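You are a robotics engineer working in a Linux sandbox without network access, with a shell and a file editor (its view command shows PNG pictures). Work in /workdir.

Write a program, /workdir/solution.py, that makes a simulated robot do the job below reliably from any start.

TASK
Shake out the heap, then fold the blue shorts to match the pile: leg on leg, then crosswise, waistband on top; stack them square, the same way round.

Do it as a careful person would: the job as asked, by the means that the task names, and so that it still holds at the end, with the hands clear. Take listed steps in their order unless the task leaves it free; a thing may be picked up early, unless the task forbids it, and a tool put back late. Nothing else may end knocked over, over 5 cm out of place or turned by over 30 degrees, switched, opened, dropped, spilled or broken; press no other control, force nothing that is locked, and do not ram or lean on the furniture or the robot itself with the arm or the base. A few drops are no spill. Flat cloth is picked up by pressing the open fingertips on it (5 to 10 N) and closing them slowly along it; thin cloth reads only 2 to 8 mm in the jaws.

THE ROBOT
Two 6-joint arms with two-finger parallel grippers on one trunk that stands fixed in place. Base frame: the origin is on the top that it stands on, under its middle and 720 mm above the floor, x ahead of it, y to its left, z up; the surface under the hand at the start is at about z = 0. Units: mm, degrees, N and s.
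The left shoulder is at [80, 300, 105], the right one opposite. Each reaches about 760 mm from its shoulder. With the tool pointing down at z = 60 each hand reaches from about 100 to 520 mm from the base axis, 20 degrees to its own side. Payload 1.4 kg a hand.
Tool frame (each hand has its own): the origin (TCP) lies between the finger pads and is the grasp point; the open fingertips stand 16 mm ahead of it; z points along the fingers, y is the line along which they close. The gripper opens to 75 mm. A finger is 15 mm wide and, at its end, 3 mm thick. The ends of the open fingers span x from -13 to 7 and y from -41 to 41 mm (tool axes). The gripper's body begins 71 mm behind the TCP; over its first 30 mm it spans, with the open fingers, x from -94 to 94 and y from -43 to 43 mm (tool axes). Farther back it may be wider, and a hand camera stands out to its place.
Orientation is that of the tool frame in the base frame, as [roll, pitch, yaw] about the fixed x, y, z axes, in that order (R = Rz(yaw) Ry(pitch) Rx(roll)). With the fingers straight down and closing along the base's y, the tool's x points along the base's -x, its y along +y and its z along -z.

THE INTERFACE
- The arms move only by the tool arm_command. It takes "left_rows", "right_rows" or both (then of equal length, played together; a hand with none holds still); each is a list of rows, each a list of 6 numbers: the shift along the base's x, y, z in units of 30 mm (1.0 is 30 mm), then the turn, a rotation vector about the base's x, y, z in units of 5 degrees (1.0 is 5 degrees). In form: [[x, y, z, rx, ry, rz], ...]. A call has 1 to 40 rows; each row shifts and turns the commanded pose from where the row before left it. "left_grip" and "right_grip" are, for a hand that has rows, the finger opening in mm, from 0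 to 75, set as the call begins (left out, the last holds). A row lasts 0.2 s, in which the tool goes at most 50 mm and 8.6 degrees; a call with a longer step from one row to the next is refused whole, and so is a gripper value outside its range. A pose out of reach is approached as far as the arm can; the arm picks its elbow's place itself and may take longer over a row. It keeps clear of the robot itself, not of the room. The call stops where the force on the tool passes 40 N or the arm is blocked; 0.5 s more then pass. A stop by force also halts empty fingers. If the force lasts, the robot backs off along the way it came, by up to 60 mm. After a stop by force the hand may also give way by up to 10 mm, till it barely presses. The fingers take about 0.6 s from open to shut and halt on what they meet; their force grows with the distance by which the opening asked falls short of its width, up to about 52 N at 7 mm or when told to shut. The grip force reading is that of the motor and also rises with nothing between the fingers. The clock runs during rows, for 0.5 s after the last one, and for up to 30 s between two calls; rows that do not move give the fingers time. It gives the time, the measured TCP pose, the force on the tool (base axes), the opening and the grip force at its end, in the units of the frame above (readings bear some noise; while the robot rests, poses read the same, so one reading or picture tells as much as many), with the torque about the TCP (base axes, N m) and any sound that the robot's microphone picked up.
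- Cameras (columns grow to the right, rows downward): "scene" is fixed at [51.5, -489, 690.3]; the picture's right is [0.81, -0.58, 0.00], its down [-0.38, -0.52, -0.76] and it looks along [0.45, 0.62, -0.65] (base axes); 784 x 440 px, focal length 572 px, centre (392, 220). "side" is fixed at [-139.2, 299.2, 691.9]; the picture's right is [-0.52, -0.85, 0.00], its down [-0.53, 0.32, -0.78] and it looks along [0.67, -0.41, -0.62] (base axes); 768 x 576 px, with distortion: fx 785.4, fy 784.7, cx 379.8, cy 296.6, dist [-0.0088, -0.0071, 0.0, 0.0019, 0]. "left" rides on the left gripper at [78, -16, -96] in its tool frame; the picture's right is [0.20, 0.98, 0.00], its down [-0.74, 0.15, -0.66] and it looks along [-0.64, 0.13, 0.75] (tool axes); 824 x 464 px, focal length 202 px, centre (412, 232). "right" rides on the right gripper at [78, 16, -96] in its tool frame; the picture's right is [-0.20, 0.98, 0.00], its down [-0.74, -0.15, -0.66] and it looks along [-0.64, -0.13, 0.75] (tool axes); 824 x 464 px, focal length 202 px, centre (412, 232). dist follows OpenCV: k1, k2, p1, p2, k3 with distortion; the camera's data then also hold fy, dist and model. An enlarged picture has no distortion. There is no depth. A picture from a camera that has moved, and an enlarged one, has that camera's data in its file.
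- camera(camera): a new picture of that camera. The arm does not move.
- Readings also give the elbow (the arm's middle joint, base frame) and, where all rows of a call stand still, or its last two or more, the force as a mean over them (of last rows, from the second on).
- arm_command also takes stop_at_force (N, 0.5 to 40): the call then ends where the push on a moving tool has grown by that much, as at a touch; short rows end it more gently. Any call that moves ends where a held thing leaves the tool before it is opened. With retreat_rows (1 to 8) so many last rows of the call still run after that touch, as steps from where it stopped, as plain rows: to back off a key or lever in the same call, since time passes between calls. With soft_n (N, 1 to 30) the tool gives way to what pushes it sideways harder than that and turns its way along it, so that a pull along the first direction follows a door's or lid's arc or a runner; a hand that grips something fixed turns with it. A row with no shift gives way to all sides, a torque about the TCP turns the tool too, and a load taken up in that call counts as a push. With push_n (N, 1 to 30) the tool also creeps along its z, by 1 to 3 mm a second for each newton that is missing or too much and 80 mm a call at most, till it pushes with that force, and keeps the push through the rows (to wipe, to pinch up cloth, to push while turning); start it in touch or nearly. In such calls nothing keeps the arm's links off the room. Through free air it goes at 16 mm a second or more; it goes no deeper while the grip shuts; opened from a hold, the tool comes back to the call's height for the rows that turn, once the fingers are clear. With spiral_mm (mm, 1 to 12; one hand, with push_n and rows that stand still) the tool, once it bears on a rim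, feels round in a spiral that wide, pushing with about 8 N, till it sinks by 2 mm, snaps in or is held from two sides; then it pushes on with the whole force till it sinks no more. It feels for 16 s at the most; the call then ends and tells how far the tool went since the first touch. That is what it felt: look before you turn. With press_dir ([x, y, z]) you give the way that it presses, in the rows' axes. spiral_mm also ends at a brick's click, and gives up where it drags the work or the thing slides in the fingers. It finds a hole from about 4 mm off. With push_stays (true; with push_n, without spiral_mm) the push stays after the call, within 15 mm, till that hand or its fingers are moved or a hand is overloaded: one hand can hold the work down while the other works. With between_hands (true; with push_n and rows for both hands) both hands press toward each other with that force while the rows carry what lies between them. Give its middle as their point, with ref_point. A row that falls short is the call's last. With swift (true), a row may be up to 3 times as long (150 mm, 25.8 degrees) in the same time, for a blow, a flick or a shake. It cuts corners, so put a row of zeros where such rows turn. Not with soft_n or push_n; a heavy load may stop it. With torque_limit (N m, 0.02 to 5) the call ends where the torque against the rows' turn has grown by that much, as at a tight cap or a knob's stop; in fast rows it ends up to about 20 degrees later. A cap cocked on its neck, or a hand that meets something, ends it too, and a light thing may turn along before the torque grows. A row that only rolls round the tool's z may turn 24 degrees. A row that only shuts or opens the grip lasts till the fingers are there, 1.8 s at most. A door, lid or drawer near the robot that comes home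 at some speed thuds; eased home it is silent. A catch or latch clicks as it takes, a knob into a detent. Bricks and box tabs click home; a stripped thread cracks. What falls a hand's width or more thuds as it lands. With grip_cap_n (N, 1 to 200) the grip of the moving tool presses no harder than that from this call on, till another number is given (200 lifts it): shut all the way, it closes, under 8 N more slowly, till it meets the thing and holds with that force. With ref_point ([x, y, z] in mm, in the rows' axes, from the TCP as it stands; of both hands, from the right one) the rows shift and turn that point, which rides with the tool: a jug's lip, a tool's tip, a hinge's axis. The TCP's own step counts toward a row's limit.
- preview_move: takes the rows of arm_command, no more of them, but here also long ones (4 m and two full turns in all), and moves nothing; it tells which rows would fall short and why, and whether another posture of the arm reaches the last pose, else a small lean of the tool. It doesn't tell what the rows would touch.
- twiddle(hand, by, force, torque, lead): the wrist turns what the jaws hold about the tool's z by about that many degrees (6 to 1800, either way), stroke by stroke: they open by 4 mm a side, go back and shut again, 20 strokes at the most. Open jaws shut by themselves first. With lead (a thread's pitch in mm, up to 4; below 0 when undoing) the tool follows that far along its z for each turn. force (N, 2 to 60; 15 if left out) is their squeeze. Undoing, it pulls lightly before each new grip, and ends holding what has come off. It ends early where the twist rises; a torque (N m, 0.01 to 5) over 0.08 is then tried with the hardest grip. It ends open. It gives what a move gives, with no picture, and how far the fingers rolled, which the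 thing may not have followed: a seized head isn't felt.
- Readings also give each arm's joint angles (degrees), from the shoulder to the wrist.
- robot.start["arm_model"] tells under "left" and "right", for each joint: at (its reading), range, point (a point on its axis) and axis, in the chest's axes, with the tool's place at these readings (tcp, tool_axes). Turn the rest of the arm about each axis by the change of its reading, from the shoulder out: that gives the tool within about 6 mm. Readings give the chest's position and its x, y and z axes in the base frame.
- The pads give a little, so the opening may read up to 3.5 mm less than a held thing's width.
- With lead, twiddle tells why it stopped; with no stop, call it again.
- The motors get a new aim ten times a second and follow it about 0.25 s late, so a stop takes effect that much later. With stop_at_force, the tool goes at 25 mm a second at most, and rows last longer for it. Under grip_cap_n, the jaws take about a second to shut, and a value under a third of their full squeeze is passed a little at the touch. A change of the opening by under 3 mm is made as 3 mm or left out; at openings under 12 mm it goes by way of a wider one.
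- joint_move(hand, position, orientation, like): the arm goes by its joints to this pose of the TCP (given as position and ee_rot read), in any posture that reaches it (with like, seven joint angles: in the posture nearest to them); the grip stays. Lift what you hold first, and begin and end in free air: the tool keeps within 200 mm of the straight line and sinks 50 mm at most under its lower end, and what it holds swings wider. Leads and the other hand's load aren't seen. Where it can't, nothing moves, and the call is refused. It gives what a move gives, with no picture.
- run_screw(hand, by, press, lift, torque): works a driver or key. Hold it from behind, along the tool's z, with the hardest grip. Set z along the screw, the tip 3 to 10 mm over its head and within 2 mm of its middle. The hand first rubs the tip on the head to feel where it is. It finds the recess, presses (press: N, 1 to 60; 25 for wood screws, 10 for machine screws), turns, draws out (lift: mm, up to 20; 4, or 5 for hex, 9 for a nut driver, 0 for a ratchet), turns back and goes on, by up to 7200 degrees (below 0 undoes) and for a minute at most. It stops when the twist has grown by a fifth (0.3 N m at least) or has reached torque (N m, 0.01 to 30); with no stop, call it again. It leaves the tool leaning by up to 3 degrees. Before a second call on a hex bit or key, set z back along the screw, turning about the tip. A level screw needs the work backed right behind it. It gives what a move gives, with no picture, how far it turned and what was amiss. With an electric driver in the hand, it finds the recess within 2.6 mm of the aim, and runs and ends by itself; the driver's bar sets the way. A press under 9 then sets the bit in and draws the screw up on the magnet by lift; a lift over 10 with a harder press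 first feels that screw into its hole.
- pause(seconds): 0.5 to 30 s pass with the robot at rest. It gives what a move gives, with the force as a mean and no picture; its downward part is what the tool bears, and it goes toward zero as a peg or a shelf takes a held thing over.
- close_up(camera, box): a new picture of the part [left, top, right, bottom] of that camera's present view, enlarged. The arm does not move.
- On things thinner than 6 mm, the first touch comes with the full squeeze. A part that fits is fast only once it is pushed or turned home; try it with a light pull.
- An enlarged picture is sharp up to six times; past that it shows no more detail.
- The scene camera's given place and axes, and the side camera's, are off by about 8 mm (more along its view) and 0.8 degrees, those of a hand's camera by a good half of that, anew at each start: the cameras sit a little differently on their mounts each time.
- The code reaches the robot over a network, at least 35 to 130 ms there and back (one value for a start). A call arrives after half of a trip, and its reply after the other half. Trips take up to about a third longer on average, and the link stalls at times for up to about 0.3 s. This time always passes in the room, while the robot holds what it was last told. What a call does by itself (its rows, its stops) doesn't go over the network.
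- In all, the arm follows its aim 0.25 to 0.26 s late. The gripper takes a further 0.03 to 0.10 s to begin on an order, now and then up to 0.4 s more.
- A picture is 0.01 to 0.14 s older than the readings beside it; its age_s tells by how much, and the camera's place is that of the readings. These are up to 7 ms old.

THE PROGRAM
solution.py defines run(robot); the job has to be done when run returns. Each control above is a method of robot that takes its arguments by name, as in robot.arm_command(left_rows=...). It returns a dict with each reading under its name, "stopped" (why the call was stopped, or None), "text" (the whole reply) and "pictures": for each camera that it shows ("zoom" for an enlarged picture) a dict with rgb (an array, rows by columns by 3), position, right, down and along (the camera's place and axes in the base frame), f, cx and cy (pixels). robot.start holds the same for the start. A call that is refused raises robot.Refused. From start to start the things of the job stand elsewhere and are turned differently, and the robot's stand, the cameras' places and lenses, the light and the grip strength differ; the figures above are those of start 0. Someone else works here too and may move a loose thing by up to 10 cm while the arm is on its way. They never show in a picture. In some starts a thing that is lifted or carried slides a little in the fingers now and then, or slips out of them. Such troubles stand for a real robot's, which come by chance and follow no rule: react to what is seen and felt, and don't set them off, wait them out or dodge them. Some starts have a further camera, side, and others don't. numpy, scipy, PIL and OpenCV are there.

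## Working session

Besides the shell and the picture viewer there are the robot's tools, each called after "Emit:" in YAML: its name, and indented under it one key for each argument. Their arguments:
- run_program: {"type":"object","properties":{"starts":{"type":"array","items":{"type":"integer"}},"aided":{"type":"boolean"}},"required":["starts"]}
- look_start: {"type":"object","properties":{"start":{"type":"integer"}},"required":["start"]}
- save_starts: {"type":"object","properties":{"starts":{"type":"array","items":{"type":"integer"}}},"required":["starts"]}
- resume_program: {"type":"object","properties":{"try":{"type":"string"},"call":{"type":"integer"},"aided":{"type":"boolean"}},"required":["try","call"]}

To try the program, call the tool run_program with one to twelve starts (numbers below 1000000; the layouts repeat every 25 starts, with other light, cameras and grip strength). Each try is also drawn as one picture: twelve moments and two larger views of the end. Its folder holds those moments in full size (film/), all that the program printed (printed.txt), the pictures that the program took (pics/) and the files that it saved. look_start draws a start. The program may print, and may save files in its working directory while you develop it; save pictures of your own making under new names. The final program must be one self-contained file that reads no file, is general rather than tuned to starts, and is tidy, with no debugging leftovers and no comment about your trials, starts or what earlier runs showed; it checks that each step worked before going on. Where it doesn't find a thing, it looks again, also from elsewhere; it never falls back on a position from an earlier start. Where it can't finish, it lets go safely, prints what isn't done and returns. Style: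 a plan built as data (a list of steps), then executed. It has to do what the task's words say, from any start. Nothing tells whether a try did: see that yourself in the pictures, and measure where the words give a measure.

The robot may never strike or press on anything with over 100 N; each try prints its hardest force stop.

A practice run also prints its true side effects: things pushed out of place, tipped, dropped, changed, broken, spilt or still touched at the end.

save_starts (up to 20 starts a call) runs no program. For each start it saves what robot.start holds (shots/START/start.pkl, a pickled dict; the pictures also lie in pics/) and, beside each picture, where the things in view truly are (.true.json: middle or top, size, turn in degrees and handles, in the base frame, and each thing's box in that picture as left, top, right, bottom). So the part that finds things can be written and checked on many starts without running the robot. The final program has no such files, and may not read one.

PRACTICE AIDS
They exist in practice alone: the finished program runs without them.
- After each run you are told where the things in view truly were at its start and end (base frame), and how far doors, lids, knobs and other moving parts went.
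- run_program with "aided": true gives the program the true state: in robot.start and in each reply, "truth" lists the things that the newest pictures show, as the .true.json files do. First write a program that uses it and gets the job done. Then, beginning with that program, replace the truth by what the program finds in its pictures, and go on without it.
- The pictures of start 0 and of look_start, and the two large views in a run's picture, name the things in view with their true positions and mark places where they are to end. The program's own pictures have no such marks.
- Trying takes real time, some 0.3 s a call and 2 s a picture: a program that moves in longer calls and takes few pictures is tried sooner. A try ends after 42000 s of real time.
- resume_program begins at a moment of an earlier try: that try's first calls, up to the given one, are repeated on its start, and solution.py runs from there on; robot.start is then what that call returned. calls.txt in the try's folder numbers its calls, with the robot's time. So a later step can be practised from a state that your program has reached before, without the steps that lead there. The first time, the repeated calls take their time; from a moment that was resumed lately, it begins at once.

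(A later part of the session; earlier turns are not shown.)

View /workdir/view/a.jpg

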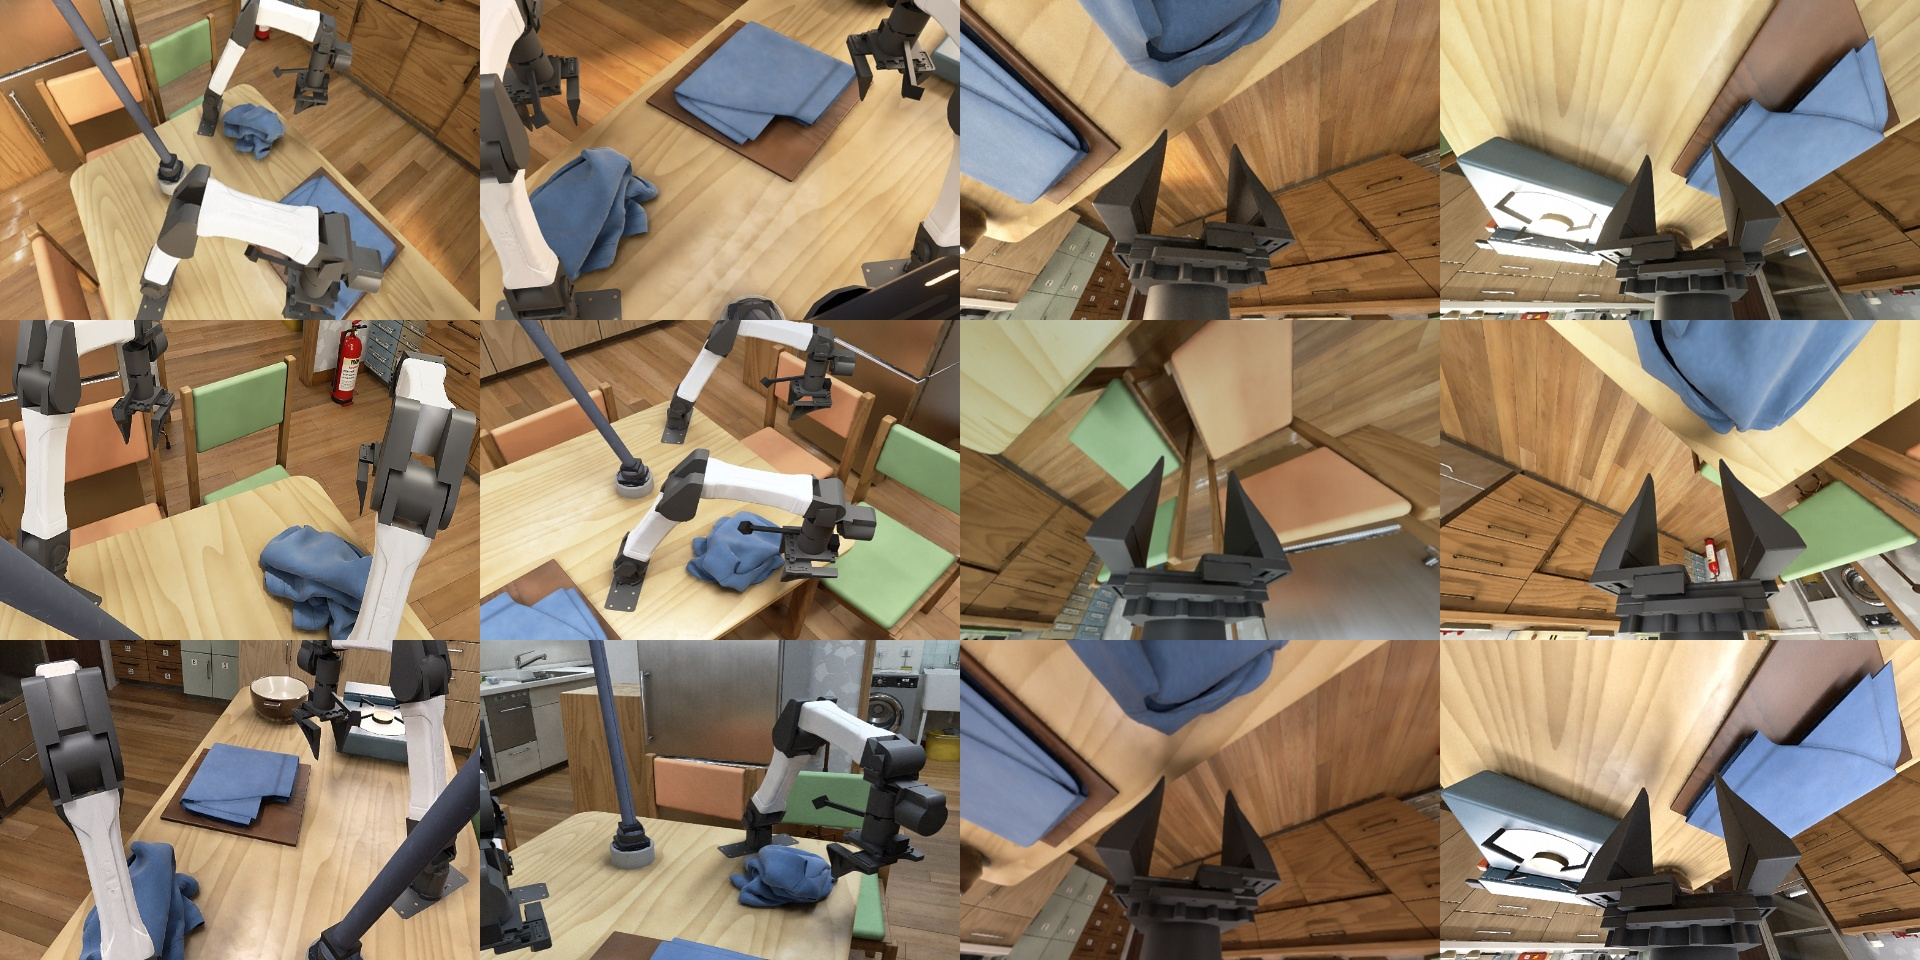

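```bash
cd /workdir; cat > solution.py <<'E'
import numpy as np, time, os, pickle
from scipy.spatial.transform import Rotation as Rot
def Rm(e): return Rot.from_euler('xyz',e,degrees=True)
def run(robot):
    print(os.getcwd(), os.listdir('.'), os.path.exists('/workdir/dev'))
    st=robot.start
    cur={h:(np.array(st[h+'_position']),Rm(st[h+'_ee_rot'])) for h in ('left','right')}
    def go(tg,n,**kw):
        a={}
        for h,(p,e) in tg.items():
            p=np.array(p,float); R=Rm(e)
            d=(p-cur[h][0])/n/30; r=(R*cur[h][1].inv()).as_rotvec(degrees=True)/n/5
            a[h+'_rows']=[list(d)+list(r)]*n
            cur[h]=(p,R)
        t=time.time()
        r=robot.arm_command(**a,**kw)
        print('real',time.time()-t); print(r['text']); print(list(r.keys()), list(r.get('pictures',{})))
        return r
    r=go({'left':([330,200,400],[180,-35,180]),'right':([400,-300,400],[180,-35,180])},12)
    r=go({'left':([330,200,350],[180,0,180]),'right':([400,-300,350],[180,0,180])},12)
    r=go({'left':([400,200,300],[180,30,180]),'right':([440,-300,300],[180,30,180])},12)
    for c in ('left','right','scene','side'):
        t=time.time()
        r=robot.camera(camera=c); print('real',time.time()-t, r['text'], r.get('truth'))
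    r=robot.close_up(camera='right',box=[250,100,570,330]); print(r['text'], {k:(v if k!='rgb' else v.shape) for k,v in r['pictures']['zoom'].items()})
    r=robot.close_up(camera='left',box=[250,100,570,330]); print(r['text'])
    print(robot.preview_move(left_rows=[[0,0,2,0,0,0]]*8)['text'])
E
```

```text
(no output)
```

Emit:
run_program:
  starts: [0]
  aided: true

```text
start 0: the program ran to its end; ended at 8 s after 10 calls; force stops 0; side effects: clothes board is still touched; shorts pile is still touched; picture: runs/003_start0/film.png
truly, at the start (base frame, mm): blue shorts middle [412.0, 127.0, 34.0], its own corners (two of the hem, then the upper outer ends) [[454.0, 108.0, 1.0], [472.0, 237.0, 1.0], [370.0, 257.0, 5.0], [314.0, 117.0, 2.0]], the middle of its top edge [407.0, 205.0, 1.0], 18% lying open; folded shorts middle [438.0, -299.0, 34.0], turned 93.0 degrees; folded shorts middle [457.0, -297.0, 18.0], turned 91.0 degrees; clothes board middle [443.0, -302.0, 5.0], turned 92.0 degrees
truly, at the end (base frame, mm): blue shorts middle [412.0, 127.0, 34.0], its own corners (two of the hem, then the upper outer ends) [[454.0, 108.0, 1.0], [472.0, 237.0, 1.0], [370.0, 257.0, 5.0], [314.0, 117.0, 2.0]], the middle of its top edge [407.0, 205.0, 1.0], 18% lying open; folded shorts middle [460.0, -303.0, 33.0], turned 92.0 degrees; folded shorts middle [478.0, -300.0, 17.0], turned 89.0 degrees; clothes board middle [443.0, -302.0, 5.0], turned 92.0 degrees
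317.0, 278.0, 16.0], 'yaw': 92.0, 'tilt': 0, 'foot_top_z': [24.0, 42.0]}, {'name': 'folded shorts', 'centre': [478.0, -300.0, 17.0], 'size': [317.0, 278.0, 16.0], 'yaw': 89.0, 'tilt': 0, 'foot_top_z': [7.0, 28.0]}, {'name': 'clothes board', 'centre': [443.0, -302.0, 5.0], 'size': [330.0, 350.0, 10.0], 'yaw': 92.0, 'tilt': 0, 'foot_top_z': [0.0, 10.0]}]
real 1.4821078777313232 taken [{'name': 'blue shorts', 'centre': [412.0, 127.0, 34.0], 'corners': [[357.0, 265.0, 3.0], [337.0, 35.0, 1.0], [488.0, 36.0, 34.0], [478.0, 266.0, 2.0]], 'top_z': 115.0, 'own_corners': [[454.0, 108.0, 1.0], [472.0, 237.0, 1.0], [370.0, 257.0, 5.0], [314.0, 117.0, 2.0]], 'lies_open': 0.18, 'neck': [407.0, 205.0, 1.0]}, {'name': 'folded shorts', 'centre': [460.0, -303.0, 33.0], 'size': [317.0, 278.0, 16.0], 'yaw': 92.0, 'tilt': 0, 'foot_top_z': [25.0, 42.0]}, {'name': 'folded shorts', 'centre': [478.0, -300.0, 17.0], 'size': [317.0, 278.0, 16.0], 'yaw': 89.0, 'tilt': 0, 'foot_top_z': [7.0, 28.0]}, {'name': 'clothes board', 'centre': [443.0, -302.0, 5.0], 'size': [330.0, 350.0, 10.0], 'yaw': 92.0, 'tilt': 0, 'foot_top_z': [0.0, 10.0]}]
real 1.8344111442565918 taken [{'name': 'blue shorts', 'centre': [412.0, 127.0, 34.0], 'corners': [[357.0, 265.0, 3.0], [337.0, 35.0, 1.0], [488.0, 36.0, 34.0], [478.0, 266.0, 2.0]], 'top_z': 115.0, 'own_corners': [[454.0, 108.0, 1.0], [472.0, 237.0, 1.0], [370.0, 257.0, 5.0], [314.0, 117.0, 2.0]], 'lies_open': 0.18, 'neck': [407.0, 205.0, 1.0]}, {'name': 'folded shorts', 'centre': [460.0, -303.0, 33.0], 'size': [317.0, 278.0, 16.0], 'yaw': 92.0, 'tilt': 0, 'foot_top_z': [25.0, 42.0]}, {'name': 'folded shorts', 'centre': [478.0, -300.0, 17.0], 'size': [317.0, 278.0, 16.0], 'yaw': 89.0, 'tilt': 0, 'foot_top_z': [7.0, 28.0]}, {'name': 'clothes board', 'centre': [443.0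, -302.0, 5.0], 'size': [330.0, 350.0, 10.0], 'yaw': 92.0, 'tilt': 0, 'foot_top_z': [0.0, 10.0]}]
2.02 times; it has an f, cx and cy of its own {'position': array([ 327.9, -278.5,   29.2]), 'right': array([0.0727, 0.9777, 0.197 ]), 'down': array([-0.2966, -0.1673,  0.9402]), 'along': array([ 0.9522, -0.1267,  0.2778]), 'f': 407.6, 'cx': 416.0, 'cy': 266.3, 'age_s': 0.045, 'rgb': (464, 824, 3)}
2.02 times; it has an f, cx and cy of its own
left hand would fall short: row 7, 8 (row 7: the arm can't take that pose from this posture; short by 24.0 mm and 0.0 degrees; no clear posture reaches the last pose from here; it does with the tool turned by [0.0, -30.0, 0.0] degrees about the base axes)
```

```bash
cd /workdir; ls -R runs/003_start0; cut -c1-300 runs/003_start0/printed.txt; cat runs/003_start0/calls.txt | cut -c1-200
```

```text
runs/003_start0:
calls.txt
film
film.png
pics
printed.txt
solution.py

runs/003_start0/film:
00_0s.png
01_0s.png
02_7s.png
03_7s.png
04_7s.png
05_7s.png
06_7s.png
07_7s.png
08_7s.png
09_7s.png
10_8s.png
11_8s.png

runs/003_start0/pics:
000_left.json
000_left.png
000_right.json
000_right.png
000_scene.json
000_scene.png
000_side.json
000_side.png
005_left.json
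005_left.png
006_right.json
006_right.png
007_scene.json
007_scene.png
008_side.json
008_side.png
009_zoom.json
009_zoom.png
010_zoom.json
010_zoom.png
/workdir/runs/003_start0 ['.link', 'solution.py', 'printed.txt', 'pics'] True
real 2.4412899017333984
time_s: 0.8
left_position: [396.9, 290.1, 140.0]
left_ee_rot: [-179.3, -0.4, 179.9]
left_wrist_force: [-2.5, 0.8, -0.8]
left_moment: [0.01, -0.01, -0.02]
left_grip_width: 75.0
left_gripper_force: 0.1
left_joint angles: [1.2, 25.3, 0.0, 70.1, 84.9, 89.3, 1.1]
left_elbow: [193.0, 296.8, 344.0]
right_position: [400.6, -294.1, 140.3]
right_ee_rot: [179.2, -0.7, 179.5]
right_wrist_force: [-1.7, 0.5, -1.3]
right_moment: [-0.02, 0.0, 0.02]
right_grip_width: 75.0
right_gripper_force: 0.0
right_joint angles: [0.5, 26.6, 0.0, 68.3, 85.8, 89.2, 0.9]
right_elbow: [197.8, -299.1, 340.9]
right hand out of reach, approached as far as the arm can: row 1 (row 1: joint 4 at its end (1 is at the shoulder); short by 7.0 mm and 1.0 degrees)
left joints allow a turn about the tool's z of: [120.0, -120.0]
right joints allow a turn about the tool's z of: [120.0, -120.0]
chest position: [0.0, -0.0, 105.0]
chest axes: [[1.0, 0.0, 0.0], [0.0, 1.0, 0.0], [0.0, 0.0, 1.0]]
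['stopped', 'text', 'time_s', 'left_position', 'left_ee_rot', 'left_wrist_force', 'left_moment', 'left_grip_width', 'left_gripper_force', 'left_joint angles', 'left_elbow', 'right_position', 'right_ee_rot', 'right_wrist_force', 'right_moment', 'right_grip_width', 'right_gripper_force', 'right_joint 
real 7.921844959259033
time_s: 3.9
left_position: [386.8, 287.9, 81.4]
left_ee_rot: [-178.9, 29.1, -179.8]
left_wrist_force: [1.5, 0.6, 0.7]
left_moment: [0.02, -0.01, -0.07]
left_grip_width: 75.0
left_gripper_force: 0.1
left_joint angles: [1.8, -3.8, 0.0, 120.3, 34.4, 89.9, 1.8]
left_elbow: [63.0, 299.9, 368.0]
right_position: [392.8, -294.0, 82.3]
right_ee_rot: [178.7, 29.5, 179.3]
right_wrist_force: [1.2, 0.0, 0.7]
right_moment: [0.01, -0.03, -0.01]
right_grip_width: 75.0
right_gripper_force: 0.1
right_joint angles: [0.5, -2.9, 0.0, 119.4, 33.9, 89.3, 1.1]
right_elbow: [67.0, -300.0, 369.0]
left joints allow a turn about the tool's z of: [120.0, -120.0]
right joints allow a turn about the tool's z of: [120.0, -120.0]
chest position: [0.0, -0.0, 105.0]
chest axes: [[1.0, 0.0, 0.0], [0.0, 1.0, 0.0], [0.0, 0.0, 1.0]]
['stopped', 'text', 'time_s', 'left_position', 'left_ee_rot', 'left_wrist_force', 'left_moment', 'left_grip_width', 'left_gripper_force', 'left_joint angles', 'left_elbow', 'right_position', 'right_ee_rot', 'right_wrist_force', 'right_moment', 'right_grip_width', 'right_gripper_force', 'right_joint 
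real 13.969538688659668
time_s: 6.9
left_position: [460.1, 286.8, 38.2]
left_ee_rot: [-177.8, 60.6, -178.5]
left_wrist_force: [-0.3, 0.4, 0.2]
left_moment: [-0.02, 0.07, 0.0]
left_grip_width: 75.0
left_gripper_force: 0.1
left_joint angles: [2.1, 2.3, 0.0, 145.3, -28.2, 90.9, 1.8]
left_elbow: [90.2, 299.0, 369.0]
right_position: [448.5, -294.2, 60.8]
right_ee_rot: [178.3, 65.8, 178.9]
right_wrist_force: [-6.6, -0.3, 11.1]
right_moment: [-0.08, 0.96, -0.02]
right_grip_width: 75.0
right_gripper_force: 0.1
right_joint angles: [0.7, -4.4, 0.0, 150.1, -31.6, 89.9, 0.7]
right_elbow: [60.0, -300.1, 368.0]
left joints allow a turn about the tool's z of: [120.0, -120.0]
right joints allow a turn about the tool's z of: [120.0, -120.0]
chest position: [0.0, -0.0, 105.0]
chest axes: [[1.0, 0.0, 0.0001], [0.0, 1.0, -0.0001], [-0.0001, 0.0001, 1.0]]
['stopped', 'text', 'time_s', 'left_position', 'left_ee_rot', 'left_wrist_force', 'left_moment', 'left_grip_width', 'left_gripper_force', 'left_joint angles', 'left_elbow', 'right_position', 'right_ee_rot', 'right_wrist_force', 'right_moment', 'right_grip_width', 'right_gripper_force', 'right_joint 
real 3.275360345840454 taken [{'name': 'blue shorts', 'centre': [412.0, 127.0, 34.0], 'corners': [[357.0, 265.0, 3.0], [337.0, 35.0, 1.0], [488.0, 36.0, 34.0], [478.0, 266.0, 2.0]], 'top_z': 115.0, 'own_corners': [[454.0, 108.0, 1.0], [472.0, 237.0, 1.0], [370.0, 257.0, 5.0], [314.0, 117.0, 2.0]], '
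real 1.6850221157073975 taken [{'name': 'blue shorts', 'centre': [412.0, 127.0, 34.0], 'corners': [[357.0, 265.0, 3.0], [337.0, 35.0, 1.0], [488.0, 36.0, 34.0], [478.0, 266.0, 2.0]], 'top_z': 115.0, 'own_corners': [[454.0, 108.0, 1.0], [472.0, 237.0, 1.0], [370.0, 257.0, 5.0], [314.0, 117.0, 2.0]], 
real 1.4821078777313232 taken [{'name': 'blue shorts', 'centre': [412.0, 127.0, 34.0], 'corners': [[357.0, 265.0, 3.0], [337.0, 35.0, 1.0], [488.0, 36.0, 34.0], [478.0, 266.0, 2.0]], 'top_z': 115.0, 'own_corners': [[454.0, 108.0, 1.0], [472.0, 237.0, 1.0], [370.0, 257.0, 5.0], [314.0, 117.0, 2.0]], 
real 1.8344111442565918 taken [{'name': 'blue shorts', 'centre': [412.0, 127.0, 34.0], 'corners': [[357.0, 265.0, 3.0], [337.0, 35.0, 1.0], [488.0, 36.0, 34.0], [478.0, 266.0, 2.0]], 'top_z': 115.0, 'own_corners': [[454.0, 108.0, 1.0], [472.0, 237.0, 1.0], [370.0, 257.0, 5.0], [314.0, 117.0, 2.0]], 
2.02 times; it has an f, cx and cy of its own {'position': array([ 327.9, -278.5,   29.2]), 'right': array([0.0727, 0.9777, 0.197 ]), 'down': array([-0.2966, -0.1673,  0.9402]), 'along': array([ 0.9522, -0.1267,  0.2778]), 'f': 407.6, 'cx': 416.0, 'cy': 266.3, 'age_s': 0.045, 'rgb': (464, 824, 3)}
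2.02 times; it has an f, cx and cy of its own
left hand would fall short: row 7, 8 (row 7: the arm can't take that pose from this posture; short by 24.0 mm and 0.0 degrees; no clear posture reaches the last pose from here; it does with the tool turned by [0.0, -30.0, 0.0] degrees about the base axes)
1 0.8 s arm_command
2 3.9 s arm_command
3 6.9 s arm_command
4 7.0 s camera
5 7.1 s camera
6 7.3 s camera
7 7.4 s camera
8 7.5 s close_up
9 7.7 s close_up
10 7.8 s preview_move
```

View /workdir/runs/003_start0/film.png

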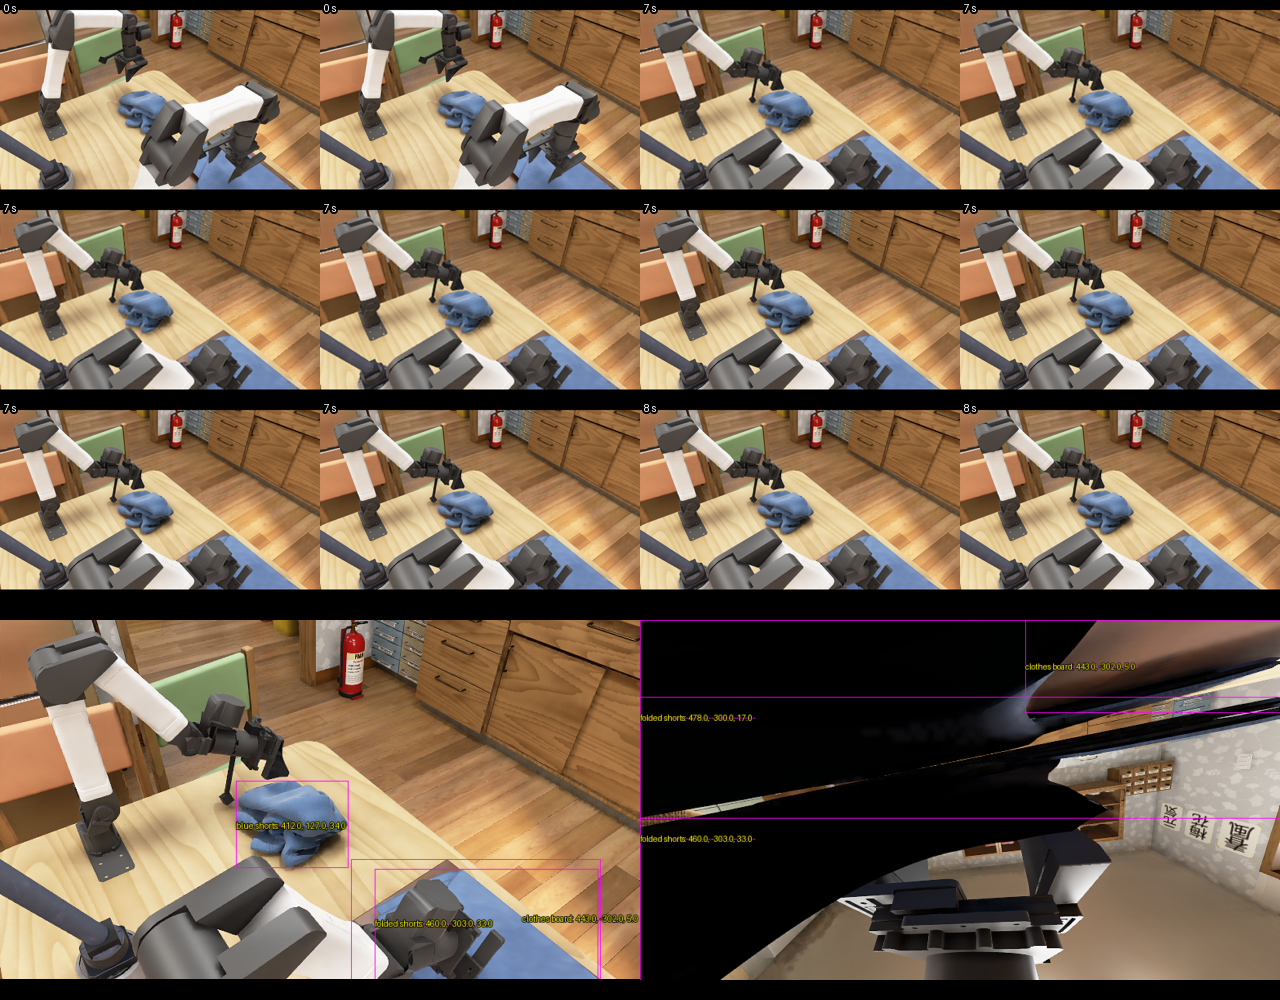

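```bash
cd /workdir; cat > dev/kin.py <<'E'
import numpy as np
from scipy.spatial.transform import Rotation as Rot
def unit(v):
    v=np.asarray(v,float); return v/max(np.linalg.norm(v),1e-9)
def turn(axis,deg):
    x,y,z=unit(axis); a=np.radians(deg); K=np.array([[0,-z,y],[z,0,-x],[-y,x,0]])
    return np.eye(3)+np.sin(a)*K+(1-np.cos(a))*K@K
def wrap(a): return (a+180)%360-180
UP=np.array([0,0,1.])
class Kin:
    """q = base yaw, shoulder lean, elbow, wrist pitch, wrist yaw, roll (degrees)"""
    UPPER,FORE,WRIST,HAND,CRANK,BEND=264.,252.25,74.0,166.2,43.95,13.76
    LO=np.array([-148,-88,2,-88,-88,-118.]); HI=np.array([148,118,175,88,88,118.])
    def __init__(s,hand):
        s.sign=1 if hand=='left' else -1
        s.base=np.array([60.,300*s.sign,105.])
    def chain(s,q):
        R=turn(UP,q[0]); sh=s.base+R[:,0]*20
        R=R@turn([0,1,0],q[1]); el=sh+R[:,2]*s.UPPER
        R=R@turn([0,1,0],q[2]); w4=el+(R@turn([0,1,0],-s.BEND))[:,2]*s.FORE
        R=R@turn([0,1,0],q[3]); w5=w4+R[:,2]*s.WRIST
        R=R@turn([1,0,0],q[4])@turn(UP,q[5])
        return sh,el,w4,w5,w5+R[:,2]*s.HAND+R[:,0]*s.CRANK,R
    def fk(s,q): return s.chain(q)[4:]
    def ik(s,p,R):
        w5=p-R[:,2]*s.HAND-R[:,0]*s.CRANK-s.base
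        q0=np.degrees(np.arctan2(w5[1],w5[0])); B=turn(UP,q0)
        L=B.T@R; w5=B.T@w5; z=L[:,2]
        pitch=np.degrees(np.arctan2(z[0],z[2])); q4=-np.degrees(np.arcsin(np.clip(z[1],-1,1)))
        M=(turn([0,1,0],pitch)@turn([1,0,0],q4)).T@L; q5=np.degrees(np.arctan2(M[1,0],M[0,0]))
        r=w5[0]-20-s.WRIST*np.sin(np.radians(pitch)); h=w5[2]-s.WRIST*np.cos(np.radians(pitch))
        c=(r*r+h*h-s.UPPER**2-s.FORE**2)/(2*s.UPPER*s.FORE)
        if abs(c)>1: return None
        e=np.arccos(c); q1=np.degrees(np.arctan2(r,h)-np.arctan2(s.FORE*np.sin(e),s.UPPER+s.FORE*np.cos(e)))
        q2=np.degrees(e)+s.BEND
        return np.array([q0,q1,q2,wrap(pitch-q1-q2),q4,q5])
    def ok(s,q,m=3): return q is not None and np.all(q>s.LO+m) and np.all(q<s.HI-m) and q[2]>s.BEND+12
if __name__=='__main__':
    np.set_printoptions(suppress=True,precision=1)
    for h,p,e,j in [('left',[397.7,293.4,112.3],[-179.3,-.5,-179.8],[0.7, 25.0, 0.0, 77.0, 78.5, 89.3, 0.9]),('right',[398.4,-294,120.7],[179.2,-1.1,179.5],[0.5, 26.0, 0.0, 73.8, 81.4, 89.2, 1.0]),('left',[460.1,286.8,38.2],[-177.8,60.6,-178.5],[2.1, 2.3, 0.0, 145.3, -28.2, 90.9, 1.8])]:
        k=Kin(h); R=Rot.from_euler('xyz',e,degrees=True).as_matrix(); q=k.ik(np.array(p),R); print(q,j,k.fk(q)[0])
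E
python3 dev/kin.py
cat > dev/m.py <<'E'
import pickle,numpy as np,cv2
for h in ('left','right'):
    ims=np.array([pickle.load(open(f'shots/{s}/start.pkl','rb'))['pictures'][h]['rgb'] for s in range(40)]).astype(np.float32)
    sat=(ims.max(3)-ims.min(3))/(ims.max(3)+10)
    g=((sat<0.25)&(ims.max(3)<130)).mean(0)
    cv2.imwrite(f'view/g_{h}.png',(g*255).astype(np.uint8))
cv2.imwrite('view/a.png',np.vstack([cv2.imread('view/g_left.png'),cv2.imread('view/g_right.png')]))
E
python3 dev/m.py
```

```text
[-0.7 25.  77.  78.5  0.7 -0.9] [0.7, 25.0, 0.0, 77.0, 78.5, 89.3, 0.9] [397.7 293.4 112.3]
[ 0.5 25.9 73.9 81.3 -0.8  1. ] [0.5, 26.0, 0.0, 73.8, 81.4, 89.2, 1.0] [ 398.4 -294.   120.7]
[ -2.1   2.3 145.3 -28.1  -0.9  -1.8] [2.1, 2.3, 0.0, 145.3, -28.2, 90.9, 1.8] [460.1 286.8  38.2]
```

View /workdir/view/a.png

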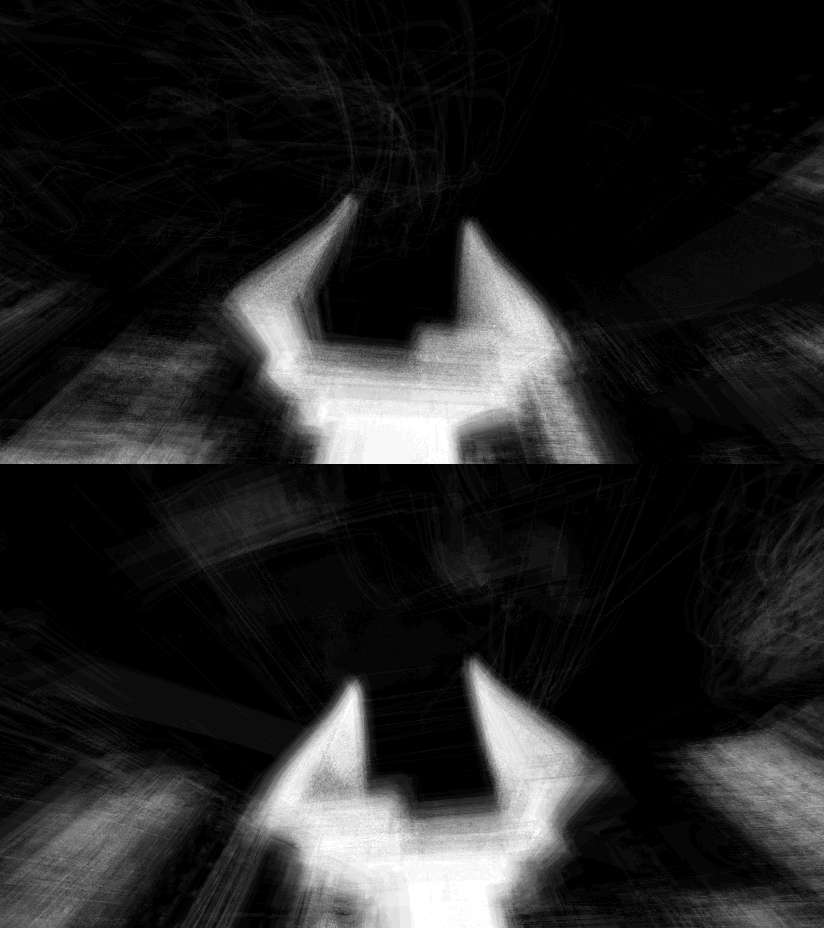

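```bash
cd /workdir; cat > dev/looksearch.py <<'E'
import sys; sys.path.insert(0,'dev')
from kin import *
from scipy.optimize import differential_evolution
np.set_printoptions(suppress=True,precision=0)
def cam(k,q):
    p,R=k.fk(q); s=k.sign
    return p+R@[78,-16*s,-96], np.array([[.2*s,.98,0],[-.74,.15*s,-.66],[-.64,.13*s,.75]])@R.T
def score(q,k,P,v=False):
    c,A=cam(k,q); d=(P-c)@A.T; z=np.maximum(d[:,2],1); u=412+202*d[:,0]/z; w=232+202*d[:,1]/z
    m=np.minimum(np.minimum(u-15,809-u),np.minimum(w-15,449-w))
    g=np.maximum(185-w, np.abs(u-412)-np.minimum(70+(w-185)*1.3,205))
    vis=np.clip(np.minimum(m,g)/20+.5,0,1)
    cosv=c[2]/np.linalg.norm(P-c,axis=1)
    if v: print(q,'cam',c,'tcp',k.fk(q)[0],'vis %.2f'%vis.mean(),'cos %.2f'%cosv.mean(), np.round(k.fk(q)[1][:,2]*100))
    return -(vis*cosv**.7).mean()
for h,box in [('left',(80,650,-220,470)),('right',(80,650,-220,470)),('right',(120,660,-560,-50)),('left',(150,620,-50,420))]:
    k=Kin(h); P=np.array([[x,y,0] for x in np.linspace(box[0],box[1],12) for y in np.linspace(box[2],box[3],12)])
    for sg in (1,-1):
        b=[(-100,100),(-50,60),(30,160),(-80,83),(-80,80),(0,113) if sg>0 else (-113,0)]
        r=differential_evolution(score,b,args=(k,P),seed=1,maxiter=60,popsize=12,polish=False); print(h,box,end=' '); score(r.x,k,P,True)
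E
python3 dev/looksearch.py
```

```text
left (80, 650, -220, 470) [-60.  55. 138.  -2.  -2.  77.] cam [ 248.  208. -124.] tcp [ 194.  162. -227.] vis 0.00 cos -0.44 [ -6.  18. -98.]
left (80, 650, -220, 470) [ 61.  42.  99.  39. -44. -89.] cam [296. 637. -61.] tcp [181. 685. -77.] vis 0.01 cos -0.13 [-60.  34. -72.]
right (80, 650, -220, 470) [-60.  55. 138.  -2.  -2.  77.] cam [ 269. -415. -130.] tcp [ 194. -438. -227.] vis 0.00 cos -0.25 [ -6.  18. -98.]
right (80, 650, -220, 470) [ 61.  42.  99.  39. -44. -89.] cam [280.  10. -61.] tcp [181.  85. -77.] vis 0.08 cos -0.26 [-60.  34. -72.]
right (120, 660, -560, -50) [-60.  55. 138.  -2.  -2.  77.] cam [ 269. -415. -130.] tcp [ 194. -438. -227.] vis 0.00 cos -0.50 [ -6.  18. -98.]
right (120, 660, -560, -50) [ 61.  42.  99.  39. -44. -89.] cam [280.  10. -61.] tcp [181.  85. -77.] vis 0.01 cos -0.20 [-60.  34. -72.]
left (150, 620, -50, 420) [-60.  55. 138.  -2.  -2.  77.] cam [ 248.  208. -124.] tcp [ 194.  162. -227.] vis 0.00 cos -0.52 [ -6.  18. -98.]
left (150, 620, -50, 420) [ 61.  42.  99.  39. -44. -89.] cam [296. 637. -61.] tcp [181. 685. -77.] vis 0.00 cos -0.14 [-60.  34. -72.]/workdir/dev/looksearch.py:15: RuntimeWarning: invalid value encountered in power
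  return -(vis*cosv**.7).mean()
```

```bash
cd /workdir; sed -i 's/cosv=c\[2\]/cosv=max(c[2],0)/' dev/looksearch.py; python3 dev/looksearch.py
```

```text
left (80, 650, -220, 470) [-33. -44.  63.  83. -26.  82.] cam [ 82. 450. 499.] tcp [171. 363. 500.] vis 0.71 cos 0.73 [ 98. -10. -18.]
left (80, 650, -220, 470) [  62.  -26.   96.   83.   32. -113.] cam [269. 422. 443.] tcp [270. 436. 319.] vis 0.77 cos 0.76 [ 65.  10. -76.]
right (80, 650, -220, 470) [-26.   5.  61.  82. -54.  93.] cam [ 359. -305.  518.] tcp [ 415. -296.  407.] vis 0.83 cos 0.75 [ 63.  59. -50.]
right (80, 650, -220, 470) [-25. -25.  61.  82. -36. -90.] cam [ 192. -425.  470.] tcp [ 275. -332.  468.] vis 0.88 cos 0.63 [ 90.  23. -38.]
right (120, 660, -560, -50) [-75. -16.  74.  82. -35. 102.] cam [ 241. -456.  516.] tcp [ 250. -507.  402.] vis 0.78 cos 0.87 [ 69. -36. -63.]
right (120, 660, -560, -50) [   2.  -42.   60.   83.    7. -105.] cam [  57. -430.  544.] tcp [ 157. -359.  520.] vis 0.78 cos 0.81 [ 98.  -9. -19.]
left (150, 620, -50, 420) [-11. -40.  62.  83.  -9.  94.] cam [ 85. 430. 520.] tcp [178. 349. 503.] vis 0.89 cos 0.78 [ 97.  -2. -24.]
left (150, 620, -50, 420) [-20. -35.  58.  83.  -1. -87.] cam [ 67. 168. 539.] tcp [177. 214. 501.] vis 0.81 cos 0.83 [ 91. -31. -27.]
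```

```bash
cd /workdir; cat > dev/rig.py <<'E'
import time,pickle
from kin import *
np.set_printoptions(suppress=True,precision=1,linewidth=200)
HANDS=('left','right')
def rotvec(A,B): return Rot.from_matrix(B@A.T).as_rotvec(degrees=True)
def between(a,b,t): return a[0]+(b[0]-a[0])*t, Rot.from_rotvec(rotvec(a[1],b[1])*t,degrees=True).as_matrix()@a[1]
class Rig:
    def __init__(s,robot,cmd=None):
        s.robot=robot; s.last=robot.start; s.kin={h:Kin(h) for h in HANDS}; s.cmd=cmd or {h:s.pose(h) for h in HANDS}; s.t0=time.time(); s.n=0; s.truth=robot.start.get('truth'); s.log=[]
    def pose(s,h): return np.array(s.last[h+'_position']),Rot.from_euler('xyz',s.last[h+'_ee_rot'],degrees=True).as_matrix()
    def play(s,paths,grip=None,**kw):
        n=max(map(len,paths.values())); paths={h:list(p)+[p[-1]]*(n-len(p)) for h,p in paths.items()}
        for i in range(0,n,40):
            a=dict(kw)
            for h,path in paths.items():
                rows=[]
                for p,R in path[i:i+40]:
                    rows.append([float(v) for v in np.r_[(p-s.cmd[h][0])/30,rotvec(s.cmd[h][1],R)/5]]); s.cmd[h]=(np.array(p,float),R)
                a[h+'_rows']=rows
                if grip is not None: a[h+'_grip']=grip[h] if isinstance(grip,dict) else grip
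            r=s.last=s.robot.arm_command(**a); s.n+=1
            extra=[l for l in r['text'].split('\n') if not l.startswith(('time_s','left_','right_','chest','left joints','right joints'))]
            print(f"#{s.n} t={r['time_s']} real={time.time()-s.t0:.0f}",kw,'grip',grip,'STOP '+str(r['stopped']) if r['stopped'] else '',extra)
            for h in paths:
                print('    ',h,'cmd',s.cmd[h][0],'err',s.pose(h)[0]-s.cmd[h][0],rotvec(s.cmd[h][1],s.pose(h)[1]),'F',r[h+'_wrist_force'],'w',r[h+'_grip_width'],r[h+'_gripper_force'])
            if r['stopped']:
                for h in paths: s.cmd[h]=s.pose(h)
                return False
        return True
    def jpath(s,h,q,mm=45,deg=8,start=None):
        k=s.kin[h]; q0=k.ik(*(start or s.cmd[h])); q=np.array(q,float)
        for n in range(1,200):
            P=[k.fk(q0+(q-q0)*i/n) for i in range(n+1)]
            if all(np.linalg.norm(a[0]-b[0])<mm and np.linalg.norm(rotvec(a[1],b[1]))<deg for a,b in zip(P,P[1:])): return P[1:]
    def joints(s,qs,mm=45,deg=8,**kw): return s.play({h:s.jpath(h,q,mm,deg) for h,q in qs.items()},**kw)
    def line(s,goals,mm=40,deg=8,**kw):
        n=int(max(max(np.linalg.norm(g[0]-s.cmd[h][0])/mm,np.linalg.norm(rotvec(s.cmd[h][1],g[1]))/deg) for h,g in goals.items()))+1
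        return s.play({h:[between(s.cmd[h],g,(i+1)/n) for i in range(n)] for h,g in goals.items()},**kw)
    def hold(s,hs,n,**kw): return s.play({h:[s.cmd[h]]*n for h in hs},**kw)
    def shot(s,c,box=None):
        r=s.robot.camera(camera=c) if box is None else s.robot.close_up(camera=c,box=box); s.n+=1
        if r.get('truth'): s.truth=r['truth']
        p=dict(r['pictures'][c if box is None else 'zoom']); p['name']=c
        s.log.append((s.n,c,{k:v for k,v in s.last.items() if k!='pictures'},s.truth,dict(s.cmd))); pickle.dump(s.log,open('log.pkl','wb'))
        print('#',s.n,'shot',c,box,[(t['own_corners'],t['neck'],t['lies_open']) for t in (r.get('truth') or []) if t['name']=='blue shorts'])
        return p
    def tool(s,h,p,tilt,roll=0,az=None):
        p=np.array(p,float)
        if az is None: d=p-s.kin[h].base; az=np.degrees(np.arctan2(d[1],d[0]))
        return p,turn(UP,az)@turn([0,1,0],180-tilt)@turn(UP,roll)
    def auto(s,h,p,roll=0,az=None,t0=0):
        for t in np.arange(t0,170,2):
            g=s.tool(h,p,t,roll,az)
            if s.kin[h].ok(s.kin[h].ik(*g),5): return g
E
cat > solution.py <<'E'
import sys; sys.path.insert(0,'/workdir/dev')
from rig import *
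def run(robot):
    print('wall',time.time())
    r=Rig(robot)
    sh=[t for t in r.truth if t['name']=='blue shorts'][0]
    r.joints({'left':[0,0,75,80,0,0],'right':[0,0,75,80,0,0]})
    r.shot('left'); r.shot('right')
    for ql,qr in [([-20,-35,58,83,0,-87],[2,-42,60,83,7,-105]),([62,-26,96,83,32,-113],[-25,-25,61,82,-36,-90]),([-11,-40,62,83,-9,94],[-26,5,61,82,-54,93]),([26,5,61,82,54,-93],[-75,-16,74,82,-35,102])]:
        r.joints({'left':ql,'right':qr})
        r.shot('left'); r.shot('right')
    r.shot('right',[200,0,620,236]); r.shot('left',[200,0,620,236]); r.shot('scene'); r.shot('side')
    c=np.array(sh['centre']); h='left' if c[1]>0 else 'right'
    g=r.auto(h,[c[0],c[1],160]); r.joints({h:r.kin[h].ik(*g)})
    r.line({h:r.auto(h,[c[0],c[1],45])},mm=20)
    r.shot(h)
    r.hold([h],4,grip=0)
    r.line({h:r.auto(h,[c[0],c[1],160])})
    g=r.auto(h,[350,c[1],650]); r.joints({h:r.kin[h].ik(*g)})
    r.shot('scene'); r.shot('side'); r.shot('left'); r.shot('right')
    print('wall',time.time())
E
```

```text
(no output)
```

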